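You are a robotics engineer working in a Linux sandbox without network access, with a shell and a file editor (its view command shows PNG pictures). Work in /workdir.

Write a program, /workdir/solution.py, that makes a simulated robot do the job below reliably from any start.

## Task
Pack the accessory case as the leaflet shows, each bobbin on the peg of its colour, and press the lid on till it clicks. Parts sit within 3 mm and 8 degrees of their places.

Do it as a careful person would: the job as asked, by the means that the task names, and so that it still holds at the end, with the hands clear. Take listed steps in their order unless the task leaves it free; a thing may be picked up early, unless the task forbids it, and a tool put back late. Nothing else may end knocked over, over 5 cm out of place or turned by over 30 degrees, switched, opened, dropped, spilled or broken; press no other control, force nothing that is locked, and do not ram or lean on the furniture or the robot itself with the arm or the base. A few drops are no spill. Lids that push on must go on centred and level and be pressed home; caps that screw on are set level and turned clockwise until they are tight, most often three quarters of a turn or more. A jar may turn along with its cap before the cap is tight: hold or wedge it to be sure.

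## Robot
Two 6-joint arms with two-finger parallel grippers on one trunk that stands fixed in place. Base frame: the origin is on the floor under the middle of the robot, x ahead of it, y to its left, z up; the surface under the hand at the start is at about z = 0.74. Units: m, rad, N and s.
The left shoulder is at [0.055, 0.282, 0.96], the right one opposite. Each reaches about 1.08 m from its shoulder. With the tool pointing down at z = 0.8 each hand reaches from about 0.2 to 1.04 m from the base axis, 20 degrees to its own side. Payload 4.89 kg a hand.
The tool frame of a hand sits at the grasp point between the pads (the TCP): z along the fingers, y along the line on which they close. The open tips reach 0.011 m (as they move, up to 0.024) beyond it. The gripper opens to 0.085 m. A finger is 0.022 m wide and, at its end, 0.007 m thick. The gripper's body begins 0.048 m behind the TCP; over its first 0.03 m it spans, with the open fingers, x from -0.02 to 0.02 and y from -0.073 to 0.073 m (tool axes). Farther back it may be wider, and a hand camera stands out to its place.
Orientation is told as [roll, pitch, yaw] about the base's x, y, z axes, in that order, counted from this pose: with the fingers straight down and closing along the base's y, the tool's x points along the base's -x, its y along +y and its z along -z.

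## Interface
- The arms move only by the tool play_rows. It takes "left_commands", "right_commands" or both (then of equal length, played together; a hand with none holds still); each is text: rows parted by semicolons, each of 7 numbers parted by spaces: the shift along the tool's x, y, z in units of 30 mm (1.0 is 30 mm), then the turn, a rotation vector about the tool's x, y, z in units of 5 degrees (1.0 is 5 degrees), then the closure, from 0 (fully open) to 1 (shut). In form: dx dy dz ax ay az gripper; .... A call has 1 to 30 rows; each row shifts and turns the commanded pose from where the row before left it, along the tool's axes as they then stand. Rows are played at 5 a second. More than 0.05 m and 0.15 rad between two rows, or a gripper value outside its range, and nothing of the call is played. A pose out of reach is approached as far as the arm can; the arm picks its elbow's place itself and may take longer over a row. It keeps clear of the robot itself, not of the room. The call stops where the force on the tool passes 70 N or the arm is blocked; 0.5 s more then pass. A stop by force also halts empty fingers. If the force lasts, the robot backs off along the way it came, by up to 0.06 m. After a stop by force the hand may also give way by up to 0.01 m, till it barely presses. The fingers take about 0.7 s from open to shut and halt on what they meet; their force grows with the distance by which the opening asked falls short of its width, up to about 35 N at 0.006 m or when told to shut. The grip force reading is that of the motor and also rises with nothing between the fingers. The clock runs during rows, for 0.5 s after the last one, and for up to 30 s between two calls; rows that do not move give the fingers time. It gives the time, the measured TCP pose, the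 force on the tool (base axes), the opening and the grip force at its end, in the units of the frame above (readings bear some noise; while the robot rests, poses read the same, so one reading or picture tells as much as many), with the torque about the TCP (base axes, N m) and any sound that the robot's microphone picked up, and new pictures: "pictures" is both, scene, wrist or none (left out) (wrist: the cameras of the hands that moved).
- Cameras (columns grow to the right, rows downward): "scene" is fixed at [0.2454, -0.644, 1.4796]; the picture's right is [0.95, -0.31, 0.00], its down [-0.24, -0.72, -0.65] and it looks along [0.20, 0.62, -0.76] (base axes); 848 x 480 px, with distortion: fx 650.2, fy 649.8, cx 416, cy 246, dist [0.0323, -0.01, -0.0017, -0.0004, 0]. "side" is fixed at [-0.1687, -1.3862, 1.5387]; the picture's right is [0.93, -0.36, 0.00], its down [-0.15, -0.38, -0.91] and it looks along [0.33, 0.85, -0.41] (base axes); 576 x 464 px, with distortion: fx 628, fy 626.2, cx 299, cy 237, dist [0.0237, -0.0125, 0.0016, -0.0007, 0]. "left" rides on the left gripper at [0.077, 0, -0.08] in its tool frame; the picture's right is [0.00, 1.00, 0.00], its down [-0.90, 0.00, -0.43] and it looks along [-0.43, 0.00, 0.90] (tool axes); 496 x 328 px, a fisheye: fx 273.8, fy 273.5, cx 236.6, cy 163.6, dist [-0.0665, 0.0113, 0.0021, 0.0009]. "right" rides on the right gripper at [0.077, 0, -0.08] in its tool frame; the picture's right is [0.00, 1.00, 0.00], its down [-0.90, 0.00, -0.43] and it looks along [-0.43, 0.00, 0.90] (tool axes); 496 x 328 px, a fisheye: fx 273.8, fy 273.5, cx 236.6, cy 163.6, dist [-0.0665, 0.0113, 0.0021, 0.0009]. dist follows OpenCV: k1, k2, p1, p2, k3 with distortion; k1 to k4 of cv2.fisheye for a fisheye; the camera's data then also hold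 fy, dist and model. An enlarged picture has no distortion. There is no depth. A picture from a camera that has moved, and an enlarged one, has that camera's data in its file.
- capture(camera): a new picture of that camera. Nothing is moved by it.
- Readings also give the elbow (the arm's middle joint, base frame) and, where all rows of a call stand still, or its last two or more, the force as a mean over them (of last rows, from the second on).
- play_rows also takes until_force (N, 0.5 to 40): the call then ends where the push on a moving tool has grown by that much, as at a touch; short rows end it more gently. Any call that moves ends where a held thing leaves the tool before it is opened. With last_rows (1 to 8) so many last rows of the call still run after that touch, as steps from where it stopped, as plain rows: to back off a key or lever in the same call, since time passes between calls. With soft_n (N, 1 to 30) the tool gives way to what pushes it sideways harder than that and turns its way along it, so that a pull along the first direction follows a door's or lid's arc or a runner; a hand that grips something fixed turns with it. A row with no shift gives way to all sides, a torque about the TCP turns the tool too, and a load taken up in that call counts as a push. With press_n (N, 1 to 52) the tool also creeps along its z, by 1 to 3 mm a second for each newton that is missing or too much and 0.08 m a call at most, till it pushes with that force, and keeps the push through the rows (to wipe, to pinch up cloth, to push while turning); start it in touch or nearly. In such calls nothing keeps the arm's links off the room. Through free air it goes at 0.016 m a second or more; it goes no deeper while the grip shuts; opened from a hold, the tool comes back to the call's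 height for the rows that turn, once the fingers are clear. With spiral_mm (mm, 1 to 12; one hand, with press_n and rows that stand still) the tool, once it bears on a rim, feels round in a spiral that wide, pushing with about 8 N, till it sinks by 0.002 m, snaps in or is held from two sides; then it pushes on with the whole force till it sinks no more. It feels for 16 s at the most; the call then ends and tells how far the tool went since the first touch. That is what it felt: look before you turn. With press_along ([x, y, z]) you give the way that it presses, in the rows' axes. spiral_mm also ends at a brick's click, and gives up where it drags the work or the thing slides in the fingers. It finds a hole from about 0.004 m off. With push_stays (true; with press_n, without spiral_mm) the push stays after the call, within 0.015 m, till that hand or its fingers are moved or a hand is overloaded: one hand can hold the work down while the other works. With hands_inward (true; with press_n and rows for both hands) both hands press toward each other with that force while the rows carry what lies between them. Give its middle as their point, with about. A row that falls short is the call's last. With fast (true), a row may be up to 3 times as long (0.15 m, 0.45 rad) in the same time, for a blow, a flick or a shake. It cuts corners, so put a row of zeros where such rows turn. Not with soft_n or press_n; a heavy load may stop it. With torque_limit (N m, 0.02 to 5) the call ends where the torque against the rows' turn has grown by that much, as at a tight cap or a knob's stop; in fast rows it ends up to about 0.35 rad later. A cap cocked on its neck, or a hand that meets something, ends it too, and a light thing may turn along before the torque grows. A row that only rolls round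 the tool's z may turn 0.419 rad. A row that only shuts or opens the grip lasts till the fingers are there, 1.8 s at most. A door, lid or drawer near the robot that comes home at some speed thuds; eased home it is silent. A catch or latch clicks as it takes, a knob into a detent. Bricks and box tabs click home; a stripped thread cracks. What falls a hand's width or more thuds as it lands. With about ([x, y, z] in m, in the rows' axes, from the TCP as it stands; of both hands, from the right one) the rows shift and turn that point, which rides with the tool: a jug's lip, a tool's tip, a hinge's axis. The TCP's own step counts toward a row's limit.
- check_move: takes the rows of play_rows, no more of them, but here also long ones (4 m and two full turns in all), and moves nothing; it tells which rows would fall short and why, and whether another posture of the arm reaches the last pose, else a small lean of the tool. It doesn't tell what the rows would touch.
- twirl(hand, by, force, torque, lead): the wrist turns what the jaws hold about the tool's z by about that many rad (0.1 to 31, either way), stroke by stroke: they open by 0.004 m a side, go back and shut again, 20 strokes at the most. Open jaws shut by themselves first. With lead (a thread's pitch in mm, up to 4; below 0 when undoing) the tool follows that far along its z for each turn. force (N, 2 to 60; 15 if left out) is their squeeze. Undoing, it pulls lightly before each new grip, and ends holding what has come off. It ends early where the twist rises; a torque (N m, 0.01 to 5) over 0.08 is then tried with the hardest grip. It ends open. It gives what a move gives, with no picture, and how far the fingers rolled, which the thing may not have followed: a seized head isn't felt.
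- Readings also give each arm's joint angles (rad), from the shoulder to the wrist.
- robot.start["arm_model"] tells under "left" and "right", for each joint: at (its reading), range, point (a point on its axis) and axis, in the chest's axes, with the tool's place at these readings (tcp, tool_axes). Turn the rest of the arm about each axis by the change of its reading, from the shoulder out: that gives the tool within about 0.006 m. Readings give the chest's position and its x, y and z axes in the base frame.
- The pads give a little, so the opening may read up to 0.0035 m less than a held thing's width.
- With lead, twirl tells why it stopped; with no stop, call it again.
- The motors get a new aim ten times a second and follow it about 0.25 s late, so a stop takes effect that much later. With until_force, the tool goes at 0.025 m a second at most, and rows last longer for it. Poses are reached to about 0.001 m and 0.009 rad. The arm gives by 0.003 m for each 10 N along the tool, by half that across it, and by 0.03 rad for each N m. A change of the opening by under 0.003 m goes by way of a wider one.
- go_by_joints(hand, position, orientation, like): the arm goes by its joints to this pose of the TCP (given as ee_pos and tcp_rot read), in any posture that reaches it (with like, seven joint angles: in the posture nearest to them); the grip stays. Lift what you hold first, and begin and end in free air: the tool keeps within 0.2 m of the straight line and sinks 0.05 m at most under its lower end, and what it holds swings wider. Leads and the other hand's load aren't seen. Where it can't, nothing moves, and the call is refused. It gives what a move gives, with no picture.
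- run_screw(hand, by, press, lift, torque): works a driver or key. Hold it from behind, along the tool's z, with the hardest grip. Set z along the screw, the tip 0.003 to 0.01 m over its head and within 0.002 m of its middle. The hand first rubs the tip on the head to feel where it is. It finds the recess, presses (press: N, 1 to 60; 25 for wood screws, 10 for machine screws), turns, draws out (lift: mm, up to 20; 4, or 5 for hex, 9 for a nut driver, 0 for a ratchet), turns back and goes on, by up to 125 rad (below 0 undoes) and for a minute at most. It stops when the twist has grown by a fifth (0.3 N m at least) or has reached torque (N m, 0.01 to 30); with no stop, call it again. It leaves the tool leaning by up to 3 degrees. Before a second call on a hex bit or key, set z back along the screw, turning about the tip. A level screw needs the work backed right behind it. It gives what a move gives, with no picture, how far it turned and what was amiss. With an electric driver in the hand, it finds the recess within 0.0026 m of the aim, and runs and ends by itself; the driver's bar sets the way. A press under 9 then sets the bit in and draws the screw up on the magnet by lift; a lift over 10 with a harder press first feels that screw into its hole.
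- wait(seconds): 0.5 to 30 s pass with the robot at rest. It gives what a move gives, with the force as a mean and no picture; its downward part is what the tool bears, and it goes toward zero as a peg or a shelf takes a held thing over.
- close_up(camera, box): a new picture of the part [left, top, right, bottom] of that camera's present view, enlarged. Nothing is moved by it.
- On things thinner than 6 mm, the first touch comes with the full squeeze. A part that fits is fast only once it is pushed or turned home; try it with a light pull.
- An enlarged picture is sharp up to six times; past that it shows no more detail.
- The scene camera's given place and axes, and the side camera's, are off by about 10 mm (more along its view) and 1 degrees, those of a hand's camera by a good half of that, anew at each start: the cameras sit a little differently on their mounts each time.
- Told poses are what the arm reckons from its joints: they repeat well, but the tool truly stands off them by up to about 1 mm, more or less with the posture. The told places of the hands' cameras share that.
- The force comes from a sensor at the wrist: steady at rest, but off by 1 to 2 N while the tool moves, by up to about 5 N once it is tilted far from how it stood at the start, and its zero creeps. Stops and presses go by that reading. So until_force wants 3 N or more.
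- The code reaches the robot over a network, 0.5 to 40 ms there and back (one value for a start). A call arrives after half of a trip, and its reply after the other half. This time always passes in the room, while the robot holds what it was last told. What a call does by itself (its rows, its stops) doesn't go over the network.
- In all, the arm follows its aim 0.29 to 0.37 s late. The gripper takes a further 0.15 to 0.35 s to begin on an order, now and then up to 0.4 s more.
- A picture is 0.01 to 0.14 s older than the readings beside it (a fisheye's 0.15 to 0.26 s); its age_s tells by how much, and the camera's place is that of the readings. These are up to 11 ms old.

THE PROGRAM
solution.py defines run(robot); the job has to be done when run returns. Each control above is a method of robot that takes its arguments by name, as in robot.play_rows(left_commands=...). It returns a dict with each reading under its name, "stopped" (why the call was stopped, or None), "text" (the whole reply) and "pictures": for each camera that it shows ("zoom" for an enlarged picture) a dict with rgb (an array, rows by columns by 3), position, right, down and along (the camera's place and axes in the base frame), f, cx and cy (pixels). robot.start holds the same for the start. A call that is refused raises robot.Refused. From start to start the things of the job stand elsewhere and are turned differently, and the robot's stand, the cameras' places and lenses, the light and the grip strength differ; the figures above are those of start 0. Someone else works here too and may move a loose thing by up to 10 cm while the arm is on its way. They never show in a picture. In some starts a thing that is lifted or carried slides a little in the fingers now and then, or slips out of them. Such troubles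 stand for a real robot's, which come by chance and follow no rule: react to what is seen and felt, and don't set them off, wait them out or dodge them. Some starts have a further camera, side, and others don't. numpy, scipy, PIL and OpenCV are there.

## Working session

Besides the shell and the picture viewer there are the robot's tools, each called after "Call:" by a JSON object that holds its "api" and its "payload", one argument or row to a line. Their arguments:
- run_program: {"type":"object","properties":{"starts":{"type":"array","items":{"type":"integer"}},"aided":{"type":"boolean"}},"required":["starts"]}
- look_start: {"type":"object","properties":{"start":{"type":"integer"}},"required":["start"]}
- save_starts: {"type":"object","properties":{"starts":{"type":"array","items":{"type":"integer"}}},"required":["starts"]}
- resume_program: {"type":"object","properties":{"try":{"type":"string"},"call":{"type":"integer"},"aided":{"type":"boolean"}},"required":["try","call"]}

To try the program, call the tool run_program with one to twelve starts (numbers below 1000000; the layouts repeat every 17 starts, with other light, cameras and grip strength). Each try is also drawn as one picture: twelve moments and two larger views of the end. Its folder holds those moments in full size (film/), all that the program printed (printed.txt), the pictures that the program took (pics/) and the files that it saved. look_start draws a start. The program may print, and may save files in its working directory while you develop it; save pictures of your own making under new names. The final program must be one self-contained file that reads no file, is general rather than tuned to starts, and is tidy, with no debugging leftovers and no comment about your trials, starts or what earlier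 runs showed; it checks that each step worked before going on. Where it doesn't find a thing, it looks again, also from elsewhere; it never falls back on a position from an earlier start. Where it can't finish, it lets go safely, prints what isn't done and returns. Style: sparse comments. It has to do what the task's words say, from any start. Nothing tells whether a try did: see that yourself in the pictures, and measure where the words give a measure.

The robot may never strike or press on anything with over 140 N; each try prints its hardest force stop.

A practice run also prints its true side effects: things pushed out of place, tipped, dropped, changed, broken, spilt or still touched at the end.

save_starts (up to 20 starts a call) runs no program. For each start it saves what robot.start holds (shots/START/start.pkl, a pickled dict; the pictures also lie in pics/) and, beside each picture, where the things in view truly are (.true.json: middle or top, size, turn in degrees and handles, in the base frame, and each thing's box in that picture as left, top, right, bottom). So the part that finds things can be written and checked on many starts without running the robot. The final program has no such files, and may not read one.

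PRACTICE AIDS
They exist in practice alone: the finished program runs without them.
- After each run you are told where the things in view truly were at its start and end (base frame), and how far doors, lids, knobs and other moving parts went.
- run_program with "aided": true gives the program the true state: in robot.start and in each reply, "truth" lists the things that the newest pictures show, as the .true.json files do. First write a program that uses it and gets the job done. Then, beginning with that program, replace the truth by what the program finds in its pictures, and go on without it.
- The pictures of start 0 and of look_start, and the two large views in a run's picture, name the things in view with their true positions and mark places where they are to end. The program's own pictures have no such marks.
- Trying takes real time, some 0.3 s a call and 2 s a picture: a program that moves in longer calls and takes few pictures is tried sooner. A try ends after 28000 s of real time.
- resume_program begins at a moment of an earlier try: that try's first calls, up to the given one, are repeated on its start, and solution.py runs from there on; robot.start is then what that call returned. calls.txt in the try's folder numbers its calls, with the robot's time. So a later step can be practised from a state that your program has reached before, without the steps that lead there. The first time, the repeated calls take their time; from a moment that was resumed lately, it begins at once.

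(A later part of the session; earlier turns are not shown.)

```bash
cd /workdir && ls -la . src dev runs && cat src/a_geometry.py
```

```text
.:
total 92
drwxr-xr-x  9 agent agent  4096 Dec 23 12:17 .
drwxr-xr-x 22 root  root   4096 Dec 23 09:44 ..
-rw-r--r--  1 agent agent 37180 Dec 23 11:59 all_truth.txt
drwxr-xr-x  2 agent agent  4096 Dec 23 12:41 dev
-rw-r--r--  1 agent agent   591 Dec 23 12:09 lm.py
-rw-r--r--  1 agent agent   538 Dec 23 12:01 mont.py
drwxr-xr-x  2 agent agent  4096 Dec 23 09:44 pics
drwxr-xr-x  5 agent agent  4096 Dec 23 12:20 runs
drwxr-xr-x 19 agent agent  4096 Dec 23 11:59 shots
-rw-r--r--  1 agent agent  5553 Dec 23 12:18 solution.py
drwxr-xr-x  2 agent agent  4096 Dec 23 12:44 src
drwxr-xr-x  3 agent agent  4096 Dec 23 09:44 start0
drwxr-xr-x  2 agent agent  4096 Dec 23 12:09 view

dev:
total 84
drwxr-xr-x 2 agent agent 4096 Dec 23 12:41 .
drwxr-xr-x 9 agent agent 4096 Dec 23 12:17 ..
-rw-r--r-- 1 agent agent 1399 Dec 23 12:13 ba.pkl
-rw-r--r-- 1 agent agent 4066 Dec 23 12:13 ba.py
-rw-r--r-- 1 agent agent 2483 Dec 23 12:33 cal.py
-rw-r--r-- 1 agent agent  440 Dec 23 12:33 cal_left.pkl
-rw-r--r-- 1 agent agent  440 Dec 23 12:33 cal_right.pkl
-rw-r--r-- 1 agent agent 2475 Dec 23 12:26 casefit.py
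-rw-r--r-- 1 agent agent 1297 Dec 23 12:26 common.py
-rw-r--r-- 1 agent agent  721 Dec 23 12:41 cradle.py
-rw-r--r-- 1 agent agent 3005 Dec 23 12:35 dims.py
-rw-r--r-- 1 agent agent 1090 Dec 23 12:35 fitparts.py
-rw-r--r-- 1 agent agent 1154 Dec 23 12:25 grip.py
-rw-r--r-- 1 agent agent 2520 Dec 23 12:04 lib0.py
-rw-r--r-- 1 agent agent 1442 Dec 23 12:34 lidfit.py
-rw-r--r-- 1 agent agent 1827 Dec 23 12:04 m1.py
-rw-r--r-- 1 agent agent 3033 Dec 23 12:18 m2.py
-rw-r--r-- 1 agent agent 1658 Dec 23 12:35 models0.py
-rw-r--r-- 1 agent agent 1048 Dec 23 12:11 rect.py
-rw-r--r-- 1 agent agent  361 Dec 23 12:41 t.py
-rw-r--r-- 1 agent agent  867 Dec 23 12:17 viz.py

runs:
total 20
drwxr-xr-x 5 agent agent 4096 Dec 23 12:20 .
drwxr-xr-x 9 agent agent 4096 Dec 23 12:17 ..
drwxr-xr-x 4 agent agent 4096 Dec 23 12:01 002_start8
drwxr-xr-x 4 agent agent 4096 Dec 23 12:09 003_start13
drwxr-xr-x 4 agent agent 4096 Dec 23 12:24 004_start2

src:
total 52
drwxr-xr-x 2 agent agent  4096 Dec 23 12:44 .
drwxr-xr-x 9 agent agent  4096 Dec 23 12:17 ..
-rw-r--r-- 1 agent agent  5623 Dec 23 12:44 a_geometry.py
-rw-r--r-- 1 agent agent 11122 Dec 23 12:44 b_vision.py
-rw-r--r-- 1 agent agent 11922 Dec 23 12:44 c_things.py
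-rw-r--r-- 1 agent agent 12284 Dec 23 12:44 d_room.py
"""Packs the sewing accessory case in the leaflet's order and presses its lid on.

Every thing has a small model of convex solids that is fitted to enlarged pictures from the
hand cameras. Poses are 4 x 4 matrices in the frame of the case, whose z = 0 is the top of its
insert. Models are written in mm, all else is in m.
"""
import itertools
from collections import namedtuple
from functools import cache, cached_property

import cv2
import numpy as np
from scipy.optimize import least_squares
from scipy.spatial import ConvexHull
from scipy.spatial.transform import Rotation

MM = 0.001
DEG = np.pi / 180
X, Y, Z = np.eye(3)
norm, inv = np.linalg.norm, np.linalg.inv


class Setback(Exception):
    """A step did not work and may be tried again."""


# ---------------------------------------------------------------- poses and shapes

def pose(at=(0, 0, 0), turn=(0, 0, 0)):
    T = np.eye(4)
    T[:3, :3] = turn if np.ndim(turn) == 2 else Rotation.from_rotvec(turn).as_matrix()
    T[:3, 3] = at
    return T


def spin(axis, by):
    return pose(turn=axis * by)


def carry(T, points):
    return points @ T[:3, :3].T + T[:3, 3]


def rotvec(R):
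    return Rotation.from_matrix(R[:3, :3]).as_rotvec()


def unit(v):
    return v / np.maximum(norm(v, axis=-1, keepdims=True), 1e-12)


def difference(A, B):
    """Shift and turn that take pose B to pose A."""
    return np.r_[A[:3, 3] - B[:3, 3], rotvec(A[:3, :3] @ B[:3, :3].T)]


def nudged(T, step):
    return pose(T[:3, 3] + step[:3], Rotation.from_rotvec(step[3:]).as_matrix() @ T[:3, :3])


def swing(a, b):
    """The smallest turn from direction a to direction b."""
    axis = np.cross(a, b)
    square = np.cross(a, X if abs(a[0]) < 0.9 else Y)
    return spin(unit(axis if norm(axis) > 1e-9 else square), np.arctan2(norm(axis), a @ b))


def angle(a, b):
    return np.arccos(np.clip(a @ b, -1, 1))


def raised(T, height):
    return pose(Z * height) @ T


def ring(radius, z, x=0, y=0, n=32):
    a = np.arange(n) * 2 * np.pi / n
    return np.c_[x + radius * np.cos(a), y + radius * np.sin(a), np.full(n, z)]


def lathe(*profile, x=0, y=0, n=32):
    return np.vstack([ring(r, z, x, y, n) for r, z in profile])


def block(xs, ys, zs, rounding=0):
    corners = np.array(list(itertools.product(xs, ys, zs)), float)
    if not rounding:
        return corners
    outward = np.sign(corners - corners.mean(0)) * rounding
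    ways = unit(np.array([way for way in itertools.product((0, 1, 2), repeat=3) if 2 in way], float))
    return np.vstack([corners + outward * (way - 1) for way in ways])


def pocket(x, *widths, z=-1.2):
    """Outline along y, from (y, half width) in rising y; counter-clockwise like a ring."""
    return np.array([(x + w, y, z) for y, w in widths] + [(x - w, y, z) for y, w in widths[::-1]])


class Shape:
    """Convex solids (corners, colour) and flat marks (outline, dark inside or not), in mm."""

    def __init__(self, *solids, marks=(), step=1.5):
        self.solids, self.planes, edges, spots = solids, [], [], []
        self.colours = [colour for _, colour in solids]
        rng = np.random.default_rng(0)
        for index, (corners, _) in enumerate(solids):
            hull = ConvexHull(corners)
            normals = hull.equations[:, :3]
            self.planes.append(np.unique(hull.equations.round(6), axis=0) * [1, 1, 1, MM])
            for i, (face, others) in enumerate(zip(hull.simplices, hull.neighbors)):
                for k, j in enumerate(others):
                    if j > i and normals[i] @ normals[j] < 0.9999:
                        edges += self.sample(*corners[np.delete(face, k)], normals[i], normals[j],
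                                             index, 0, step)
                a, b, c = corners[face]
                count = int(norm(np.cross(b - a, c - a)) / 2 / (1.6 * step) ** 2 + rng.random())
                spots += [[*p * MM, *normals[i], index]
                          for p in rng.dirichlet([1.5] * 3, count) @ corners[face]]
        for outline, dark_inside in marks:
            for a, b in zip(outline, np.roll(outline, -1, 0)):
                edges += self.sample(a, b, Z, Z, -1, 1 if dark_inside else -1, step)
        self.edges, self.spots = np.array(edges), np.array(spots).reshape(-1, 7)
        self.corners = np.vstack([s[0] for s in solids] + [m[0] for m in marks]) * MM
        self.middle = (self.corners.min(0) + self.corners.max(0)) / 2
        self.radius = norm(self.corners - self.middle, axis=1).max()
        self.skin = np.vstack([self.edges[:, :3], self.spots[:, :3]])

    @staticmethod
    def sample(a, b, n1, n2, solid, sense, step):
        count = max(1, round(norm(b - a) / step))
        return [[*(a + (b - a) * (i + 0.5) / count) * MM, *unit(b - a), *n1, *n2, solid, sense]
                for i in range(count)]

    def hides(self, points, eye):
        hidden = np.zeros(len(points), bool)
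        near = norm(np.cross(unit(points - eye), self.middle - eye), axis=1) < self.radius
        for planes in self.planes if near.any() else ():
            here = points[near] @ planes[:, :3].T + planes[:, 3]
            there = planes[:, :3] @ eye + planes[:, 3]
            cut = here / (here - there + 1e-15)
            enter = np.where(here > 0, np.where(there > 0, 2, cut), 0).max(1)
            leave = np.where((here <= 0) & (there > 0), cut, 1).min(1)
            hidden[near] |= enter < leave
        return hidden

    def distance(self, points):
        """A lower bound of each point's distance from the solids, below 0 inside."""
        return np.min([(points @ p[:, :3].T + p[:, 3]).max(1) for p in self.planes], axis=0)
```

```bash
cd /workdir && cat src/b_vision.py
```

```text
# ---------------------------------------------------------------- pictures and model fitting

# Hue from, hue to, least saturation, after white balance.
HUES = {'red': (345, 372, 0.25), 'orange': (12, 30, 0.55), 'yellow': (44, 66, 0.3),
        'green': (105, 158, 0.3), 'teal': (163, 200, 0.2), 'blue': (205, 240, 0.22),
        'purple': (255, 325, 0.18)}


def ramp(value, low, high):
    return np.clip((value - low) / (high - low), 0, 1)


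class View:
    """An enlarged picture with the place of its camera."""

    def __init__(self, picture, camera, balance, blockers=()):
        self.rgb, self.camera, self.blockers = picture['rgb'], camera, list(blockers)
        self.f, self.centre = picture['f'], np.array([picture['cx'], picture['cy']])
        self.size = np.array(self.rgb.shape[1::-1])
        self.eye, self.balance, self.masks = camera[:3, 3], balance, {}

    @cached_property
    def smooth(self):
        return cv2.GaussianBlur((self.rgb * self.balance / 255).astype('f4'), (0, 0), 0.8)

    @cached_property
    def hsv(self):
        return cv2.cvtColor(self.smooth, cv2.COLOR_RGB2HSV)

    @cached_property
    def tones(self):
        """Brightness and two colour differences, damped in bright areas."""
        mix = np.array([[0.4, 0.4, 0.4], [0.9, -0.9, 0], [0.45, 0.45, -0.9]], 'f4')
        return np.log(self.smooth + 0.25) @ mix.T

    def mask(self, colour):
        """How well each pixel fits the colour, from 0 to 1."""
        if colour not in self.masks:
            hue, saturation, value = np.moveaxis(self.hsv, 2, 0)
            if colour in HUES:
                low, high, least = HUES[colour]
                off = np.abs((hue - (low + high) / 2 + 180) % 360 - 180) - (high - low) / 2
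                fit = (ramp(off, 3, -3) * ramp(saturation, least - 0.07, least + 0.07)
                       * ramp(value, 0.06, 0.12))
            elif colour == 'white':
                fit = ramp(saturation, 0.3, 0.2) * ramp(value, 0.15, 0.3)
            else:
                fit = ramp(value, 0.4, 0.25)
            self.masks[colour] = fit.astype('f4')
        return self.masks[colour]

    def project(self, points):
        local = (points - self.eye) @ self.camera[:3, :3]
        return self.centre + self.f * local[..., :2] / np.maximum(local[..., 2:], 1e-4)

    def on_level(self, pixels, z):
        rays = np.insert((pixels - self.centre) / self.f, 2, 1, axis=-1) @ self.camera[:3, :3].T
        return self.eye + rays * (z - self.eye[2]) / np.minimum(rays[..., 2:], -1e-3)

    def pixel_size(self, point):
        return max((point - self.eye) @ self.camera[:3, 2], 0.01) / self.f

    def within(self, points, margin=3):
        pixels = self.project(points)
        return ((pixels > margin) & (pixels < self.size - 1 - margin)).all(-1)

    def shows(self, points, others=()):
        seen = self.within(points)
        for other, place in [*self.blockers, *others]:
            if seen.any():
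                back = inv(place)
                seen[seen] = ~other.hides(carry(back, points[seen]), carry(back, self.eye))
        return seen

    def sees(self, shape, T, points, others):
        """Which of the shape's own points are in plain view."""
        return self.shows(carry(T, points), others) & ~shape.hides(points, carry(inv(T), self.eye))

    def patch(self, point, half):
        """The picture turned to face a point, where a pixel is then 1 mm wide."""
        ray, size = point - self.eye, 2 * half + 1
        camera = pose(self.eye, (swing(self.camera[:3, 2], unit(ray)) @ self.camera)[:3, :3])
        steps = ((np.arange(3 * size) - 1) / 3 - half) * MM
        grid = np.dstack([*np.meshgrid(steps, steps), np.full((3 * size, 3 * size), norm(ray))])
        rgb = cv2.resize(read(self.rgb, self.project(carry(camera, grid))), (size, size),
                         interpolation=cv2.INTER_AREA)
        return View(dict(rgb=rgb, f=norm(ray) / MM, cx=half, cy=half), camera, self.balance)


def read(image, pixels):
    pixels = pixels.astype('f4')
    return cv2.remap(image, pixels[..., 0], pixels[..., 1], cv2.INTER_LINEAR,
                     borderMode=cv2.BORDER_REPLICATE)


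def visible_edges(view, shape, T, others, most):
    """Outline, crease and mark samples in view, and which of them are outline."""
    edges = shape.edges
    toward = unit(carry(inv(T), view.eye) - edges[:, :3])
    facing1, facing2 = (toward * edges[:, 6:9]).sum(1), (toward * edges[:, 9:12]).sum(1)
    outline = facing1 * facing2 < 0
    sharp = ((edges[:, 6:9] * edges[:, 9:12]).sum(1) < 0.8) | (edges[:, 13] != 0)
    chosen = np.flatnonzero(outline | (sharp & (np.minimum(facing1, facing2) > 0.1)))
    chosen = chosen[view.within(carry(T, edges[chosen, :3]))]
    chosen = chosen[np.linspace(0, len(chosen) - 1, min(len(chosen), most)).astype(int)]
    edges, outline = edges[chosen], outline[chosen]
    lifted = edges[:, :3] + 0.03 * MM * unit(edges[:, 6:9] + edges[:, 9:12])
    seen = view.sees(shape, T, lifted, others)
    return edges[seen], outline[seen]


def visible_spots(view, shape, T, others, most):
    toward = unit(carry(inv(T), view.eye) - shape.spots[:, :3])
    spots = shape.spots[(toward * shape.spots[:, 3:6]).sum(1) > 0.3]
    spots = spots[::max(1, len(spots) // most)]
    return spots[view.sees(shape, T, spots[:, :3] + 0.03 * MM * spots[:, 3:6], others)]


def match_edges(view, shape, T, edges, outline, reach):
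    """Seeks each edge sample across its line: offsets (m), strengths and 3D search directions."""
    points = carry(T, edges[:, :3])
    tangent = edges[:, 3:6] @ T[:3, :3].T
    outward = np.where(edges[:, 13:] != 0, np.cross(edges[:, 3:6], Z) * edges[:, 13:],
                       edges[:, 6:9] + edges[:, 9:12]) @ T[:3, :3].T
    across = unit(np.cross(tangent, points - view.eye))
    across *= np.where((across * outward).sum(1) < 0, -1, 1)[:, None]
    pixels = view.project(points)
    along = unit(view.project(points + 0.1 * MM * tangent) - pixels)
    normal = along[:, ::-1] * [1, -1]
    rate = ((view.project(points + 0.1 * MM * across) - pixels) * normal).sum(1) / (0.1 * MM)
    normal *= np.sign(rate)[:, None]
    span = max(reach / view.pixel_size(points.mean(0)), 2.5)
    stride = max(1, span / 20)
    steps = np.arange(-int(span / stride) - 2, int(span / stride) + 3) * stride
    line = pixels[:, None] + steps[:, None] * normal[:, None]
    rise = sum(read(view.tones, line + k * along[:, None]) for k in (-1.5, 0, 1.5)) / 3
    rise = rise[:, 2:] - rise[:, :-2]
    sideways = read(view.tones, line + along[:, None]) - read(view.tones, line - along[:, None])
    strength = np.maximum(norm(rise, axis=2) - 0.7 * norm(sideways[:, 1:-1], axis=2), 0)
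    strength[(edges[:, 13:] != 0) & (rise[..., 0] < 0)] = 0
    merit = np.sqrt(strength) * np.exp(-0.5 * (steps[1:-1] / span) ** 2)
    for index, colour in enumerate(shape.colours):
        rows = outline & (edges[:, 12] == index)
        if colour and rows.any():
            mask, gap = view.mask(colour), (1.5 + stride) * normal[rows, None]
            inside, outside = (read(mask, line[rows, 1:-1] + k * gap) for k in (-1, 1))
            merit[rows] *= 0.3 + inside * (1 - 0.7 * outside)
    peak = (strength[:, 1:-1] >= strength[:, 2:]) & (strength[:, 1:-1] >= strength[:, :-2])
    best = (merit[:, 1:-1] * peak).argmax(1)
    rows = np.arange(len(best))
    a, b, c = (strength[rows, best + k] for k in range(3))
    offset = steps[best + 2] + stride * np.clip(0.5 * (a - c) / np.minimum(a - 2 * b + c, -1e-6), -1, 1)
    return offset / np.abs(rate), b * peak[rows, best], across, points


def belief(T, shift, turn):
    """A prior for Fit: a pose, and how far it may be off along and about each axis."""
    return T, np.diag(np.r_[np.broadcast_to(shift, 3), np.broadcast_to(turn, 3)] ** -2.0)


class Fit:
    """A shape's pose, refined on the edges in the views. Each view may be off by a little."""

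    def __init__(self, views, shape, T, reaches, others=(), prior=None, most=200):
        self.views, self.shape, self.others, self.T = views, shape, others, T
        self.shifts = np.zeros((len(views), 3))
        self.information = np.zeros((6, 6))
        for reach in reaches:
            self.improve(reach * MM, prior, most)

    def as_seen(self):
        return [(view, pose(shift) @ self.T) for view, shift in zip(self.views, self.shifts)]

    def improve(self, reach, prior, most):
        size, found = 6 + self.shifts.size, []
        for i, (view, T) in enumerate(self.as_seen()):
            edges, outline = visible_edges(view, self.shape, T, self.others, most)
            if len(edges) >= 4:
                offset, strength, across, points = match_edges(view, self.shape, T, edges, outline, reach)
                J = np.zeros((len(edges), size))
                J[:, :6] = np.c_[across, np.cross(points - T[:3, 3], across)]
                J[:, 6 + 3 * i:9 + 3 * i] = across
                scale = max(0.15 * reach, 0.6 * view.pixel_size(points.mean(0)))
                found.append((J, offset, ramp(strength, 0.015, 0.08), np.full(len(edges), scale)))
        if not found:
            return
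        J, offset, weight, scale = map(np.concatenate, zip(*found))
        play = 0.5 * MM if len(self.views) > 1 else 0.001 * MM
        hold = np.diag([0.01 ** -2] * 3 + [0.3 ** -2] * 3 + [play ** -2] * self.shifts.size)
        pull = np.r_[np.zeros(6), -self.shifts.ravel() / play ** 2]
        if prior is not None:
            hold[:6, :6] += prior[1]
            pull[:6] = prior[1] @ difference(prior[0], self.T)
        step = np.zeros(size)
        for widen in (4, 2, 1, 1):
            trust = weight / (1 + ((offset - J @ step) / (widen * scale)) ** 2) / (3 * scale) ** 2
            information = (J.T * trust) @ J
            step = np.linalg.solve(information + hold, (J.T * trust) @ offset + pull)
        self.T, self.information = nudged(self.T, step[:6]), information[:6, :6]
        self.shifts += step[6:].reshape(-1, 3)

    @cached_property
    def score(self):
        """From 0 to 1: how well the views bear out the shape's edges and colours."""
        shape, hits, shades = self.shape, [], {}
        for view, T in self.as_seen():
            edges, outline = visible_edges(view, shape, T, self.others, 300)
            if len(edges) < 12:
                continue
            near = max(0.3 * MM, 0.9 * view.pixel_size(carry(T, shape.middle)))
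            offset, strength, _, _ = match_edges(view, shape, T, edges, outline, 2 * near)
            hits.append(ramp(strength, 0.015, 0.05) * ramp(np.abs(offset), 1.6 * near, 0.6 * near))
            spots = visible_spots(view, shape, T, self.others, 200)
            for index, colour in enumerate(shape.colours):
                pixels = view.project(carry(T, spots[spots[:, 6] == index, :3]))
                if colour and len(pixels):
                    shades.setdefault(colour, []).extend(read(view.mask(colour), pixels[None])[0])
        means = [np.mean(values) for values in shades.values() if len(values) > 5]
        return float(np.concatenate(hits).mean() * np.sqrt(min(means, default=1))) if hits else 0.0
```

```bash
cd /workdir && cat src/c_things.py
```

```text
# ---------------------------------------------------------------- the things of the job

TABLE, BOARD = -28, -15
RING_X, RING_YS = -6, (12, 48, 84)
POST_X, POST_YS = -130, (-20, 40, 100)
POCKETS = [ring(22.7, -1.2, 44, 72, n=24),
           pocket(44, (-94.7, 3), (-71.2, 10.6), (-21.4, 10.6)),
           pocket(-6, (-87.7, 8.6), (-28.4, 8.6)),
           pocket(-48, (-9.7, 10.6), (57.6, 10.6)),
           pocket(-48, (-100.7, 4.7), (-74, 6.7), (-23.4, 6.7))]
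CASE = Shape(marks=[*((outline, True) for outline in POCKETS),
                    *((ring(r, 0, RING_X, y), r > 10) for y in RING_YS for r in (9, 13.95))],
             step=2.5)
INSERT = Shape((block((-71.8, 71.8), (-106.8, 106.8), (-6, 0)), None), step=20)
PEGS = Shape(*((lathe((2.75, 0), (2.75, 9), x=RING_X, y=y, n=8), None) for y in RING_YS),
             (lathe((2.75, 0), (2.75, 12), x=44, y=16, n=8), None),
             (lathe((7.2, 0), (6.2, 10), (4.5, 12.8), x=-48, y=84, n=12), None), step=20)
BENCH = Shape((block((-195, 105), (-310, 310), (TABLE, BOARD)), None),
              (block((-75, 75), (-110, 110), (BOARD, -6)), None),
              *((lathe((7, BOARD), (7, -7), x=POST_X, y=y, n=12), None) for y in POST_YS),
              *((block((46, 74), (y - 5, y + 5), (BOARD, -11)), None) for y in (232, 268)), step=50)
FITTINGS = Shape(*((lathe((2.5, -7), (2.5, 0), x=POST_X, y=y, n=8), None) for y in POST_YS),
                 *((block((x - 2.5, x + 2.5), (y - 5, y + 5), (BOARD, -7)), None)
                   for x in (48.8, 71.2) for y in (232, 268)), step=20)
PAGE = np.array([(0, 210, 0), (0, -210, 0), (145, -210, 265), (145, 210, 265)], float)
LEAFLET = Shape((np.vstack([PAGE, PAGE[:2] + 190 * X]), None), step=8)
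STAND = Shape((block((-100, 205), (-550, 550), (700, 805)), None), step=200)

HERE = np.eye(4)
PAD_PLACES = list(itertools.product((0, -6, 6), (3, 4.5, 6, 9)))


def fingertip(width):
    """How far the tips reach beyond the TCP, in mm."""
    return np.sqrt(57.15 ** 2 - (width / 2 - 5.7) ** 2) - 32.85


@cache
def pads(width, step=1.5):
    tip, arc = fingertip(width), np.linspace(0, 90, 4) * DEG
    profile = [*zip(7 + 4 * np.cos(arc), tip - 4 + 4 * np.sin(arc)), (11, tip - 37.5)]
    pad = np.array([(s * x, width / 2 + y, z) for x, z in profile for y in (0, 6.5) for s in (1, -1)])
    return Shape((pad, 'black'), (pad * [1, -1, 1], 'black'), step=step)


@cache
def fingers(width):
    y, tip = width / 2, fingertip(width)
    back = np.vstack([block((-7, 7), (y + 6, y + 10), (tip - 42, tip - 5)),
                      block((-7, 7), (y + 6, y + 14), (tip - 42, tip - 9))])
    return Shape(*pads(width).solids, (back, None), (back * [1, -1, 1], None), step=6)


@cache
def palm(width):
    y, tip = width / 2, fingertip(width)
    link = np.vstack([block((-18, 18), (y + 1, y + 29), (tip - 50, tip - 42)),
                      block((-20, 20), (y / 2, 73), (-95, -50))])
    return Shape((link, None), (link * [1, -1, 1], None),
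                 (block((-20, 20), (-45, 45), (-95, -48)), None),
                 (lathe((38, -150), (38, -85), n=10), None),
                 (block((-56, -32), (-17, 17), (-120, -78)), None), step=22)


CAMERA_BOX = Shape((block((55, 97), (-19, 19), (-120, -78)), None), step=14)


class Part:
    """A loose thing: its model, its seat in the case and the ways it can be held and can lie.

    holds are (point, closing axis, width in mm); rests are its own axes that can point up;
    entry is the height over the seat at which it first meets the case.
    """

    def __init__(self, name, shape, colour, seat, entry, holds, rests, flip=None, is_round=True,
                 body=None):
        self.name, self.shape, self.colour, self.seat = name, shape, colour, seat
        self.entry, self.holds, self.is_round = entry * MM, holds, is_round
        self.body = body or shape
        self.flips = [HERE] if flip is None else [HERE, spin(flip, np.pi)]
        self.rests = [F[:3, :3] @ up for up in rests for F in self.flips]
        self.at, self.is_sharp = None, False

    def twins(self, T):
        """Poses that look the same as T."""
        if not self.is_round:
            return np.array([T @ F for F in self.flips])
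        count = 24
        if abs(T[2, 2]) < 0.999:
            T = T @ spin(Z, np.arctan2(T[2, 1], T[2, 0]))
            count = 24 if abs(T[2, 2]) > 0.8 else 2
        return np.array([T @ F @ spin(Z, 2 * np.pi * k / count)
                         for F in self.flips for k in range(count)])

    def nearest(self, goal, T):
        """The twin of the goal that is the least turn away from T."""
        options = [goal @ F for F in self.flips]
        if self.is_round:
            options = [pose(G[:3, 3], (swing(T[:3, 2], G[:3, 2]) @ T)[:3, :3]) for G in options]
        return min(options, key=lambda G: norm(difference(G, T)[3:]))

    def apart(self, A, B):
        """Shift and turn between two poses, whichever twins they are."""
        step = difference(self.nearest(A, B), B)
        return norm(step[:3]), norm(step[3:])

    def righting(self, T):
        """The turn that brings T to the nearest way of lying."""
        up = T[2, :3]
        rests = [np.r_[norm(r[:2]) * unit(up[:2] + 1e-9), r[2]] for r in self.rests]
        rest = max(rests if self.is_round else self.rests, key=lambda r: r @ up)
        return rotvec(swing(T[:3, :3] @ rest, Z))

    @cached_property
    def grasps(self):
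        """Tool poses in the part's frame, their widths (mm) and how poor each hold is."""
        found = []
        for (point, closing, width), side, turn, (across, depth) in itertools.product(
                self.holds, (1, -1), np.arange(24) * 15 * DEG, PAD_PLACES):
            z = spin(closing, turn)[:3, :3] @ np.roll(closing, 1)
            R = np.c_[np.cross(side * closing, z), side * closing, z]
            tool = pose((np.array(point) - R @ (across, 0, fingertip(width) - depth)) * MM, R)
            points = carry(tool, np.vstack([fingers(width + 3).skin, palm(width + 3).skin]))
            points = points[norm(points - self.body.middle, axis=1) < self.body.radius + MM]
            if self.body.distance(points).min(initial=1) > 0.6 * MM:
                found.append((tool, width, 1.5 / depth + 0.03 * abs(across) + 0.005 * width))
        return tuple(map(np.array, zip(*found)))

    @cached_property
    def templates(self):
        """For each way it may face a camera: the turn, and pixels with their cues and weights."""
        shape, found = self.shape, []
        blank = View(dict(rgb=np.zeros((201, 201, 3)), f=300, cx=100, cy=100), HERE, 1)
        count = int(2 * np.pi * shape.radius / (4.5 * MM))
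        for polar in (np.arange(9) + 0.5) * 20 * DEG:
            around = 1 if self.is_round else round(16 * np.sin(polar))
            for k in range(around):
                toward = (spin(Z, 2 * np.pi * k / around) @ spin(Y, polar))[:3, 2]
                if (self.flips[-1][:3, :3] @ toward - toward) @ (0.01, 0.1, 1) > 1e-6:
                    continue
                T = pose(0.3 * Z) @ swing(toward, -Z)
                edges, _ = visible_edges(blank, shape, T, (), 80)
                spots = visible_spots(blank, shape, T, (), 40)
                cues = np.array([8 + CUES.index(shape.colours[int(i)]) for i in spots[:, 6]])
                spots, cues = spots[cues > 8], cues[cues > 8]
                share = np.bincount(cues)[cues] ** -0.5
                weights = np.r_[np.full(len(edges), 0.6 / len(edges)), 0.4 * share / max(share.sum(), 1)]
                for turn in np.arange(count) * 2 * np.pi / count:
                    U = spin(Z, turn) @ T
                    pixels = blank.project(carry(U, np.vstack([edges[:, :3], spots[:, :3]]))) - 100
                    along = edges[:, 3:6] @ U[:2, :3].T
                    bins = np.round(np.arctan2(along[:, 1], along[:, 0]) * 8 / np.pi).astype(int) % 8
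                    found.append((U[:3, :3], np.r_[bins, cues], *pixels.round().astype(int).T, weights))
        return found


CUES = [None, 'white', 'black', *HUES]


def at_mm(*place, turn=(0, 0, 0)):
    return pose(np.array(place) * MM, turn)


def bobbin(colour, y):
    shape = Shape((lathe((10.25, -5.8), (10.25, -4.75)), colour),
                  (lathe((9.65, -4.75), (9.65, 4.75)), colour),
                  (lathe((10.25, 4.75), (10.25, 5.8)), colour),
                  (lathe((3.58, 5.8), (3.58, 5.82), n=16), None),
                  (lathe((3.58, -5.8), (3.58, -5.82), n=16), None))
    return Part(f'{colour} bobbin', shape, colour, at_mm(RING_X, y, 5.85), 9,
                [((0, 0, 0.5), Y, 20)], [Z, X], flip=X)


def packing_list(ring_ys):
    """The parts in the leaflet's order; ring_ys tells where the ring of each colour is."""
    dropper = Shape((lathe((10.03, -35.5), (10.03, -27.7)), 'yellow'),
                    (lathe((10.03, -27.7), (10.03, 0.4)), 'white'),
                    (lathe((10.03, 0.4), (10.03, 9.5), (6, 14.5)), 'yellow'),
                    (lathe((6, 14.5), (6, 20.3), (2, 35.5)), 'red'))
    stopper = Shape((lathe((15.2, -8.5), (16, -7.7), (16, -5.3), (15.2, -4.5)), 'white'),
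                    (lathe((6.93, -4.5), (6.93, 7.7), (6.25, 8.5)), 'white'),
                    (lathe((3.05, 8.5), (3.05, 8.52), n=16), 'black'),
                    (lathe((3.05, -8.5), (3.05, -8.52), n=16), 'black'))
    tape = Shape((lathe((20.5, -8.5), (22, -7), (22, 7), (20.5, 8.5), n=40), 'purple'),
                 (lathe((17.05, 8.5), (17.05, 8.6)), 'white'), step=2)
    tube = Shape((lathe((7.2, -29), (8, -28.2), (8, 28.2), (7.2, 29)), 'green'))
    brush = Shape((block((-38, 11.8), (-6, 6), (-7.45, 7.45), 2.5), 'orange'),
                  (block((11.8, 20.7), (-4.4, 4.4), (-5, 5)), None),
                  (block((20.7, 38), (-3.6, 3.6), (-5, 5)), 'black'))
    slide = Shape((block((-33.1, 33.1), (-10.05, 10.05), (-8.3, -0.85)), 'white'),
                  (block((-5.8, 5.8), (-9.3, 9.3), (-0.85, 8.3)), None),
                  (block((-22, 22), (-3.85, 3.85), (-0.85, -0.83)), None),
                  (block((-22, 22), (-3.85, 3.85), (-8.32, -8.3)), None))
    thimble = Shape((lathe((9.4, -9.75), (9.4, -7.85)), 'orange'),
                    (lathe((8.6, -7.85), (7.4, 7.05), (5, 9.75)), 'orange'))
    quarter = 90 * DEG
    return [
        Part('oil dropper', dropper, 'yellow', at_mm(44, -57.8, 4, turn=X * quarter), 6,
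             [((0, 0, -12), Y, 20), ((0, 0, -3), Y, 20)], [Z, X]),
        Part('spool stopper', stopper, 'white', at_mm(44, 16, 8.5), 12,
             [((0, 0, 3), Y, 14), ((0, 0, -6.5), Y, 32)], [Z, -Z, unit(np.array([0.82, 0, -0.57]))]),
        Part('tape measure', tape, 'purple', at_mm(44, 72, 2.5), 6,
             [((0, 0, 3), Y, 44), ((0, 0, -3), Y, 44)], [Z, X, -Z]),
        *(bobbin(colour, ring_ys[colour]) for colour in ('yellow', 'blue', 'red')),
        Part('needle tube', tube, 'green', at_mm(-6, -58, 2, turn=X * quarter), 6,
             [((0, 0, 0), Y, 16), ((2.4, 0, 0), Y, 16)], [X, Z], flip=X),
        Part('cleaning brush', brush, 'orange', at_mm(-48, -62, 1.5, turn=-Z * quarter), 6,
             [((-8, 0, 3.5), Y, 12), ((-8, 0, -3.5), Y, 12), ((-8, 0, 0), Z, 15), ((0, 0, 0), X, 76)],
             [Z, Y], flip=X, is_round=False),
        Part('buttonhole slide', slide, 'white', at_mm(-48, 24, 2.3, turn=Z * quarter), 6,
             [((0, 0, 4.5), Y, 19), ((0, 0, -4.5), X, 66), ((0, 0, 0), Z, 17)],
             [Z, Y, -Z], flip=Z, is_round=False),
        Part('copper thimble', thimble, 'orange', at_mm(-48, 84, 9.75), 13,
             [((0, 0, 0), Y, 17)], [Z, unit(np.array([1, 0, -0.12])), -Z])]


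def case_lid():
    handle = (block((-27.9, 27.9), (-6.9, 6.9), (-7, 7), 2.9), 'teal')
    body = Shape(handle, (block((-110, 110), (-75, 75), (-42, -7)), None), step=4)
    return Part('case lid', Shape(handle), 'teal', at_mm(0, 0, 36, turn=Z * 90 * DEG), 6,
                [((0, 0, 0.5), Y, 14)], [Z], flip=Z, is_round=False, body=body)
```

```bash
cd /workdir && cat src/d_room.py
```

```text
# ---------------------------------------------------------------- what stands where

class Room:
    """Height maps, 1 mm a cell: of the bare ground, and of all that a hand must keep off."""

    CORNER, CELLS = np.array([-0.75, -0.85]), (1400, 1750)

    def __init__(self):
        self.ground = np.full(self.CELLS, TABLE * MM, 'f4')
        self.draw(self.ground, BENCH, HERE)
        self.draw(self.ground, INSERT, HERE)
        for outline in POCKETS:
            cells = np.stack(self.cells(outline * MM)[::-1], 1).astype('i4')
            cv2.fillPoly(self.ground, [cells], -6 * MM)
            cv2.polylines(self.ground, [cells], True, -6 * MM, 2)
        self.fixed = self.ground.copy()
        for shape in (INSERT, PEGS, FITTINGS):
            self.draw(self.fixed, shape, HERE)
        self.leaflet, self.things, self.widened = [], [], {}
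        self.heights = np.full_like(self.fixed, (TABLE + PAGE[:, 2].max()) * MM)

    def cells(self, points):
        index = np.rint((points[..., :2] - self.CORNER) / MM).astype(int)
        return tuple(np.clip(index[..., k], 0, self.CELLS[k] - 1) for k in (0, 1))

    def draw(self, heights, shape, T, grown=0.0):
        for (corners, _), planes in zip(shape.solids, shape.planes):
            (i0, i1), (j0, j1) = ((max(k.min() - 8, 0), k.max() + 8)
                                  for k in self.cells(carry(T, corners * MM)))
            window = heights[i0:i1, j0:j1]
            x, y = self.CORNER[:, None, None] + (np.indices(window.shape).T + (i0, j0)).T * MM
            top, bottom = np.full(window.shape, 9.0), np.full(window.shape, -9.0)
            for a, b, c, d in planes @ inv(T):
                z = (grown - a * x - b * y - d) / (c if abs(c) > 1e-6 else 1e-6)
                if c > -1e-6:
                    top = np.minimum(top, z)
                else:
                    bottom = np.maximum(bottom, z)
            np.maximum(window, np.where(bottom <= top, top, -9), out=window)

    def refresh(self, without=None):
        self.heights, self.widened = self.fixed.copy(), {}
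        for thing in self.things:
            if thing is not without and thing.at is not None:
                self.draw(self.heights, thing.body, thing.at, 0 if thing.is_sharp else 3 * MM)

    def room_under(self, points, margin):
        """The least height of the points over all that is within margin (mm) of them."""
        if margin not in self.widened:
            self.widened[margin] = cv2.dilate(self.heights, np.ones((2 * margin + 1,) * 2, 'u1'))
        return (points[..., 2] - self.widened[margin][self.cells(points)]).min(-1)

    def gap(self, part, T):
        """How far the part would float over the ground."""
        points = carry(T, part.body.skin)
        return np.partition(points[:, 2] - self.ground[self.cells(points)], 3)[3]

    def blockers(self, without=None):
        return self.leaflet + [(thing.shape, thing.at) for thing in self.things
                               if thing is not without and thing.at is not None]

    def free_spots(self):
        """Open places on the board, the roomiest first."""
        free = np.abs(self.heights - BOARD * MM) < 0.1 * MM
        space = cv2.distanceTransform(free.astype('u1'), cv2.DIST_L2, 3)
        for _ in range(3):
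            i, j = np.unravel_index(space.argmax(), space.shape)
            if space[i, j] > 25:
                yield self.CORNER + np.array([i, j]) * MM
            cv2.circle(space, (int(j), int(i)), 90, 0, -1)


def spread(tools, points):
    return points @ tools[:, :3, :3].transpose(0, 2, 1) + tools[:, None, :3, 3]


# ---------------------------------------------------------------- finding things

def find_case(view, level):
    """The case's rough pose in a wide view, from the pattern of its pockets."""
    cell, half = 3 * MM, 110
    middle = view.on_level(view.centre - (0, 0.2 * view.f), level)
    x, y = (np.indices((2 * half + 1,) * 2) - half) * cell
    picture = read(view.smooth.min(2), view.project(middle + np.dstack([x, y, 0 * x])))
    best = (0.0, None)
    for turn in np.arange(120) * 3 * DEG:
        pattern = np.full((91, 91), 0.6, 'f4')
        for outline, shade in [(BENCH.solids[1][0], 0.2), (INSERT.solids[0][0], 1),
                               *((outline, 0.2) for outline in POCKETS)]:
            corners = (carry(spin(Z, turn), outline * MM)[:, 1::-1] / cell + 45) * 16
            cv2.fillConvexPoly(pattern, cv2.convexHull(corners.astype('i4')), shade, shift=4)
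        scores = cv2.matchTemplate(picture, cv2.blur(pattern, (2, 2), anchor=(0, 0)), cv2.TM_CCOEFF_NORMED)
        _, score, _, (j, i) = cv2.minMaxLoc(scores)
        if score > best[0]:
            best = score, pose(middle + (i + 45 - half, j + 45 - half, 0) * np.full(3, cell), Z * turn)
    return best[1]


def white_balance(view, case):
    """Gains that make the board round the case, and the insert, grey."""
    border = np.vstack([block(np.arange(-60, 61, 10), (-118, -105, 105, 118), (-5,)),
                        block((-85, -68, 20, 68, 85), np.arange(-100, 101, 10), (-5,))])
    samples = read(view.rgb, view.project(carry(case, border * MM))[None])[0] + 1.0
    samples = samples[samples.max(1) <= max(245, np.median(samples.max(1)))]
    return 1 / np.median(samples / samples.mean(1, keepdims=True), axis=0)


def ring_colours(views):
    colours = ('yellow', 'blue', 'red')
    fits = {(colour, y): sum(read(view.mask(colour), view.project(ring(11.5, 0, RING_X, y) * MM)[None]).mean()
                             for view in views) for colour in colours for y in RING_YS}
    order = max(itertools.permutations(RING_YS), key=lambda ys: sum(map(fits.get, zip(colours, ys))))
    return dict(zip(colours, order))


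def find_leaflet(views):
    """The leaflet's pose, from the step from white paper to what is around it; None if unseen."""
    up = unit(PAGE[3] - PAGE[0])
    sides = [(y * Y, -up) for y in np.linspace(-190, 190, 14)]
    sides += [(s * 210 * Y + h * up, s * Y) for s in (1, -1) for h in np.linspace(15, 150, 7)]
    inner, outer = (np.array([p + k * 9 * out for p, out in sides]) * MM for k in (-1, 1))
    places = block(np.arange(90, 400, 7), np.arange(-400, 400, 10), (TABLE,)) * MM
    papers = [cv2.dilate(view.smooth.min(2), np.ones((3, 3), 'u1')) for view in views]
    best = (0.0, None)
    for turn in np.arange(-45, 46, 2.5) * DEG:
        score = 0
        for view, paper in zip(views, papers):
            a, b = (places[:, None] + carry(spin(Z, turn), points) for points in (inner, outer))
            step = read(paper, view.project(a)) / (read(paper, view.project(b)) + 0.01)
            score = score + (ramp(step, 1.1, 1.6) * view.within(b)).mean(1) / len(views)
        if score.max() > best[0]:
            best = score.max(), pose(places[score.argmax()], Z * turn)
    if best[0] < 0.4:
        return None
    return Fit(views, LEAFLET, best[1], (8, 5, 3), prior=belief(best[1], (0.01, 0.01, 1e-4), (1e-3, 1e-3, 0.03))).T


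def likely_places(view, part, room):
    """Points where the view shows something of the part's colour, the strongest first."""
    level = (BOARD + 5) * MM + (part.body.radius > 0.1) * 0.04
    scale = MM / view.pixel_size(view.on_level(view.size / 2, level))
    shrink = min(1.0, 0.7 / scale)
    cue = view.mask(part.colour)
    if part.colour == 'white':
        grey = cv2.resize(view.tones[..., 0], None, fx=shrink, fy=shrink, interpolation=cv2.INTER_AREA)
        around = cv2.medianBlur(((grey + 2) * 100).astype('u1'), 2 * int(25 * scale * shrink) + 1)
        around = cv2.resize(around.astype('f4') / 100 - 2, view.size)
        cue = cue * ramp(np.abs(view.tones[..., 0] - around), 0.04, 0.2)
    cue = cv2.resize(cue, None, fx=shrink, fy=shrink, interpolation=cv2.INTER_AREA)
    cue = cv2.GaussianBlur(cue, (0, 0), 0.4 * part.shape.radius / MM * scale * shrink)
    peaks = (cue == cv2.dilate(cue, np.ones((9, 9), 'u1'))) & (cue > 0.06)
    points = view.on_level((np.argwhere(peaks)[:, ::-1] + 0.5) / shrink - 0.5, level)
    strengths = cue[peaks]
    for thing in room.things:
        if thing is not part and thing.at is not None:
            strengths[thing.shape.hides(carry(inv(thing.at), points), carry(inv(thing.at), view.eye))] *= 0.3
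    if part.colour in ('white', 'teal'):
        strengths[(np.abs(points[:, :2]) < (0.085, 0.12)).all(1)] *= 0.3
    shown = view.shows(points + 0.01 * Z, room.leaflet)
    return [(strength, point) for strength, point in zip(strengths[shown], points[shown])]


def guesses(view, part, point, room, count):
    """The poses near a point whose templates suit the view best."""
    reach = int(part.shape.radius / MM) + 3
    slack = reach * 2 // 3
    patch = view.patch(point, reach + slack)
    gx, gy = (cv2.Sobel(patch.tones, -1, *order, scale=0.25) for order in ((1, 0), (0, 1)))
    way = (gx + 1j * gy) ** 2
    strength = ramp(np.sqrt(np.abs(way).sum(2)), 0.02, 0.12)
    way = np.angle(way.sum(2)) / 2
    cues = [cv2.dilate((strength * np.sin(way - k * np.pi / 8) ** 6).astype('f4'), np.ones((2, 2), 'u1'))
            for k in range(8)]
    cues += [patch.mask(colour) if colour in part.shape.colours else cues[0] for colour in CUES]
    windows = np.lib.stride_tricks.sliding_window_view(np.array(cues), (2 * slack + 1,) * 2, (1, 2))
    ranked = []
    for R, channels, columns, rows, weights in part.templates:
        scores = np.tensordot(weights.astype('f4'), windows[channels, rows + reach, columns + reach], 1)
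        ranked.append((scores.max(), patch.camera[:3, :3] @ R, np.unravel_index(scores.argmax(), scores.shape)))
    ranked.sort(key=lambda entry: -entry[0])
    ranked = [(score - 0.08 * norm(part.righting(pose(turn=R))), R, at) for score, R, at in ranked[:150]]
    chosen = []
    for _, R, (row, column) in sorted(ranked, key=lambda entry: -entry[0]):
        T = pose(point, R)
        for _ in range(3):
            T[:3, 3] = patch.on_level(np.array([column, row]) + reach, T[2, 3] - room.gap(part, T))
        if all(np.greater(part.apart(T, other), (6 * MM, 28 * DEG)).any() for other in chosen):
            chosen.append(T)
        if len(chosen) == count:
            break
    return chosen


def settle(views, part, T, room, others, reaches):
    """Fits the part, leaning on the ground and on a level rest where these are borne out."""
    fit = Fit(views, part.shape, T, reaches, others, belief(T, (0.02, 0.02, 0.006), 0.3))
    for reach in (1, 0.5):
        gap, righting = room.gap(part, fit.T), part.righting(fit.T)
        grounded, level = abs(gap) < 5 * MM, norm(righting) < 7 * DEG
        rested = nudged(fit.T, np.r_[-Z * gap * grounded, righting * level])
        lean = DEG if level else 0.3
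        prior = belief(rested, (0.02, 0.02, MM if grounded else 0.006), (lean, lean, 0.3))
        fit = Fit(views, part.shape, fit.T, (reach, reach), others, prior)
    return fit


Sighting = namedtuple('Sighting', 'merit T')


def sight(views, part, room, places=3):
    """The best sighting of the part in any of the views."""
    others = room.blockers(part) + [(INSERT, HERE)]
    leads = [(*lead, view) for view in views for lead in likely_places(view, part, room)]
    best, tried = Sighting(0.0, None), []
    for _, point, view in sorted(leads, key=lambda lead: -lead[0]):
        if len(tried) >= places or best.merit > 0.75:
            break
        if any(norm(point - other) < part.shape.radius for other in tried):
            continue
        tried.append(point)
        view = min((v for v in views if v.shows(point[None] + 0.01 * Z)[0]), default=view,
                   key=lambda v: np.abs(v.project(point) - v.size / 2).max())
        for T in guesses(view, part, point, room, 5):
            fit = settle([view], part, T, room, others, (3, 2, 2, 1.5, 1))
            best = max(best, Sighting(merit(fit, part, room), fit.T), key=lambda s: s.merit)
    return best


def merit(fit, part, room):
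    """The fit's score, less for a pose that floats, leans or is mostly hidden."""
    shown = max(view.shows(carry(fit.T, part.shape.skin[::9]), room.blockers(part)).mean()
                for view in fit.views)
    floating = ramp(abs(room.gap(part, fit.T)), 6 * MM, 30 * MM)
    return (fit.score * ramp(shown, 0.2, 0.7) * (1 - 0.7 * floating)
            - 0.08 * norm(part.righting(fit.T)))
```

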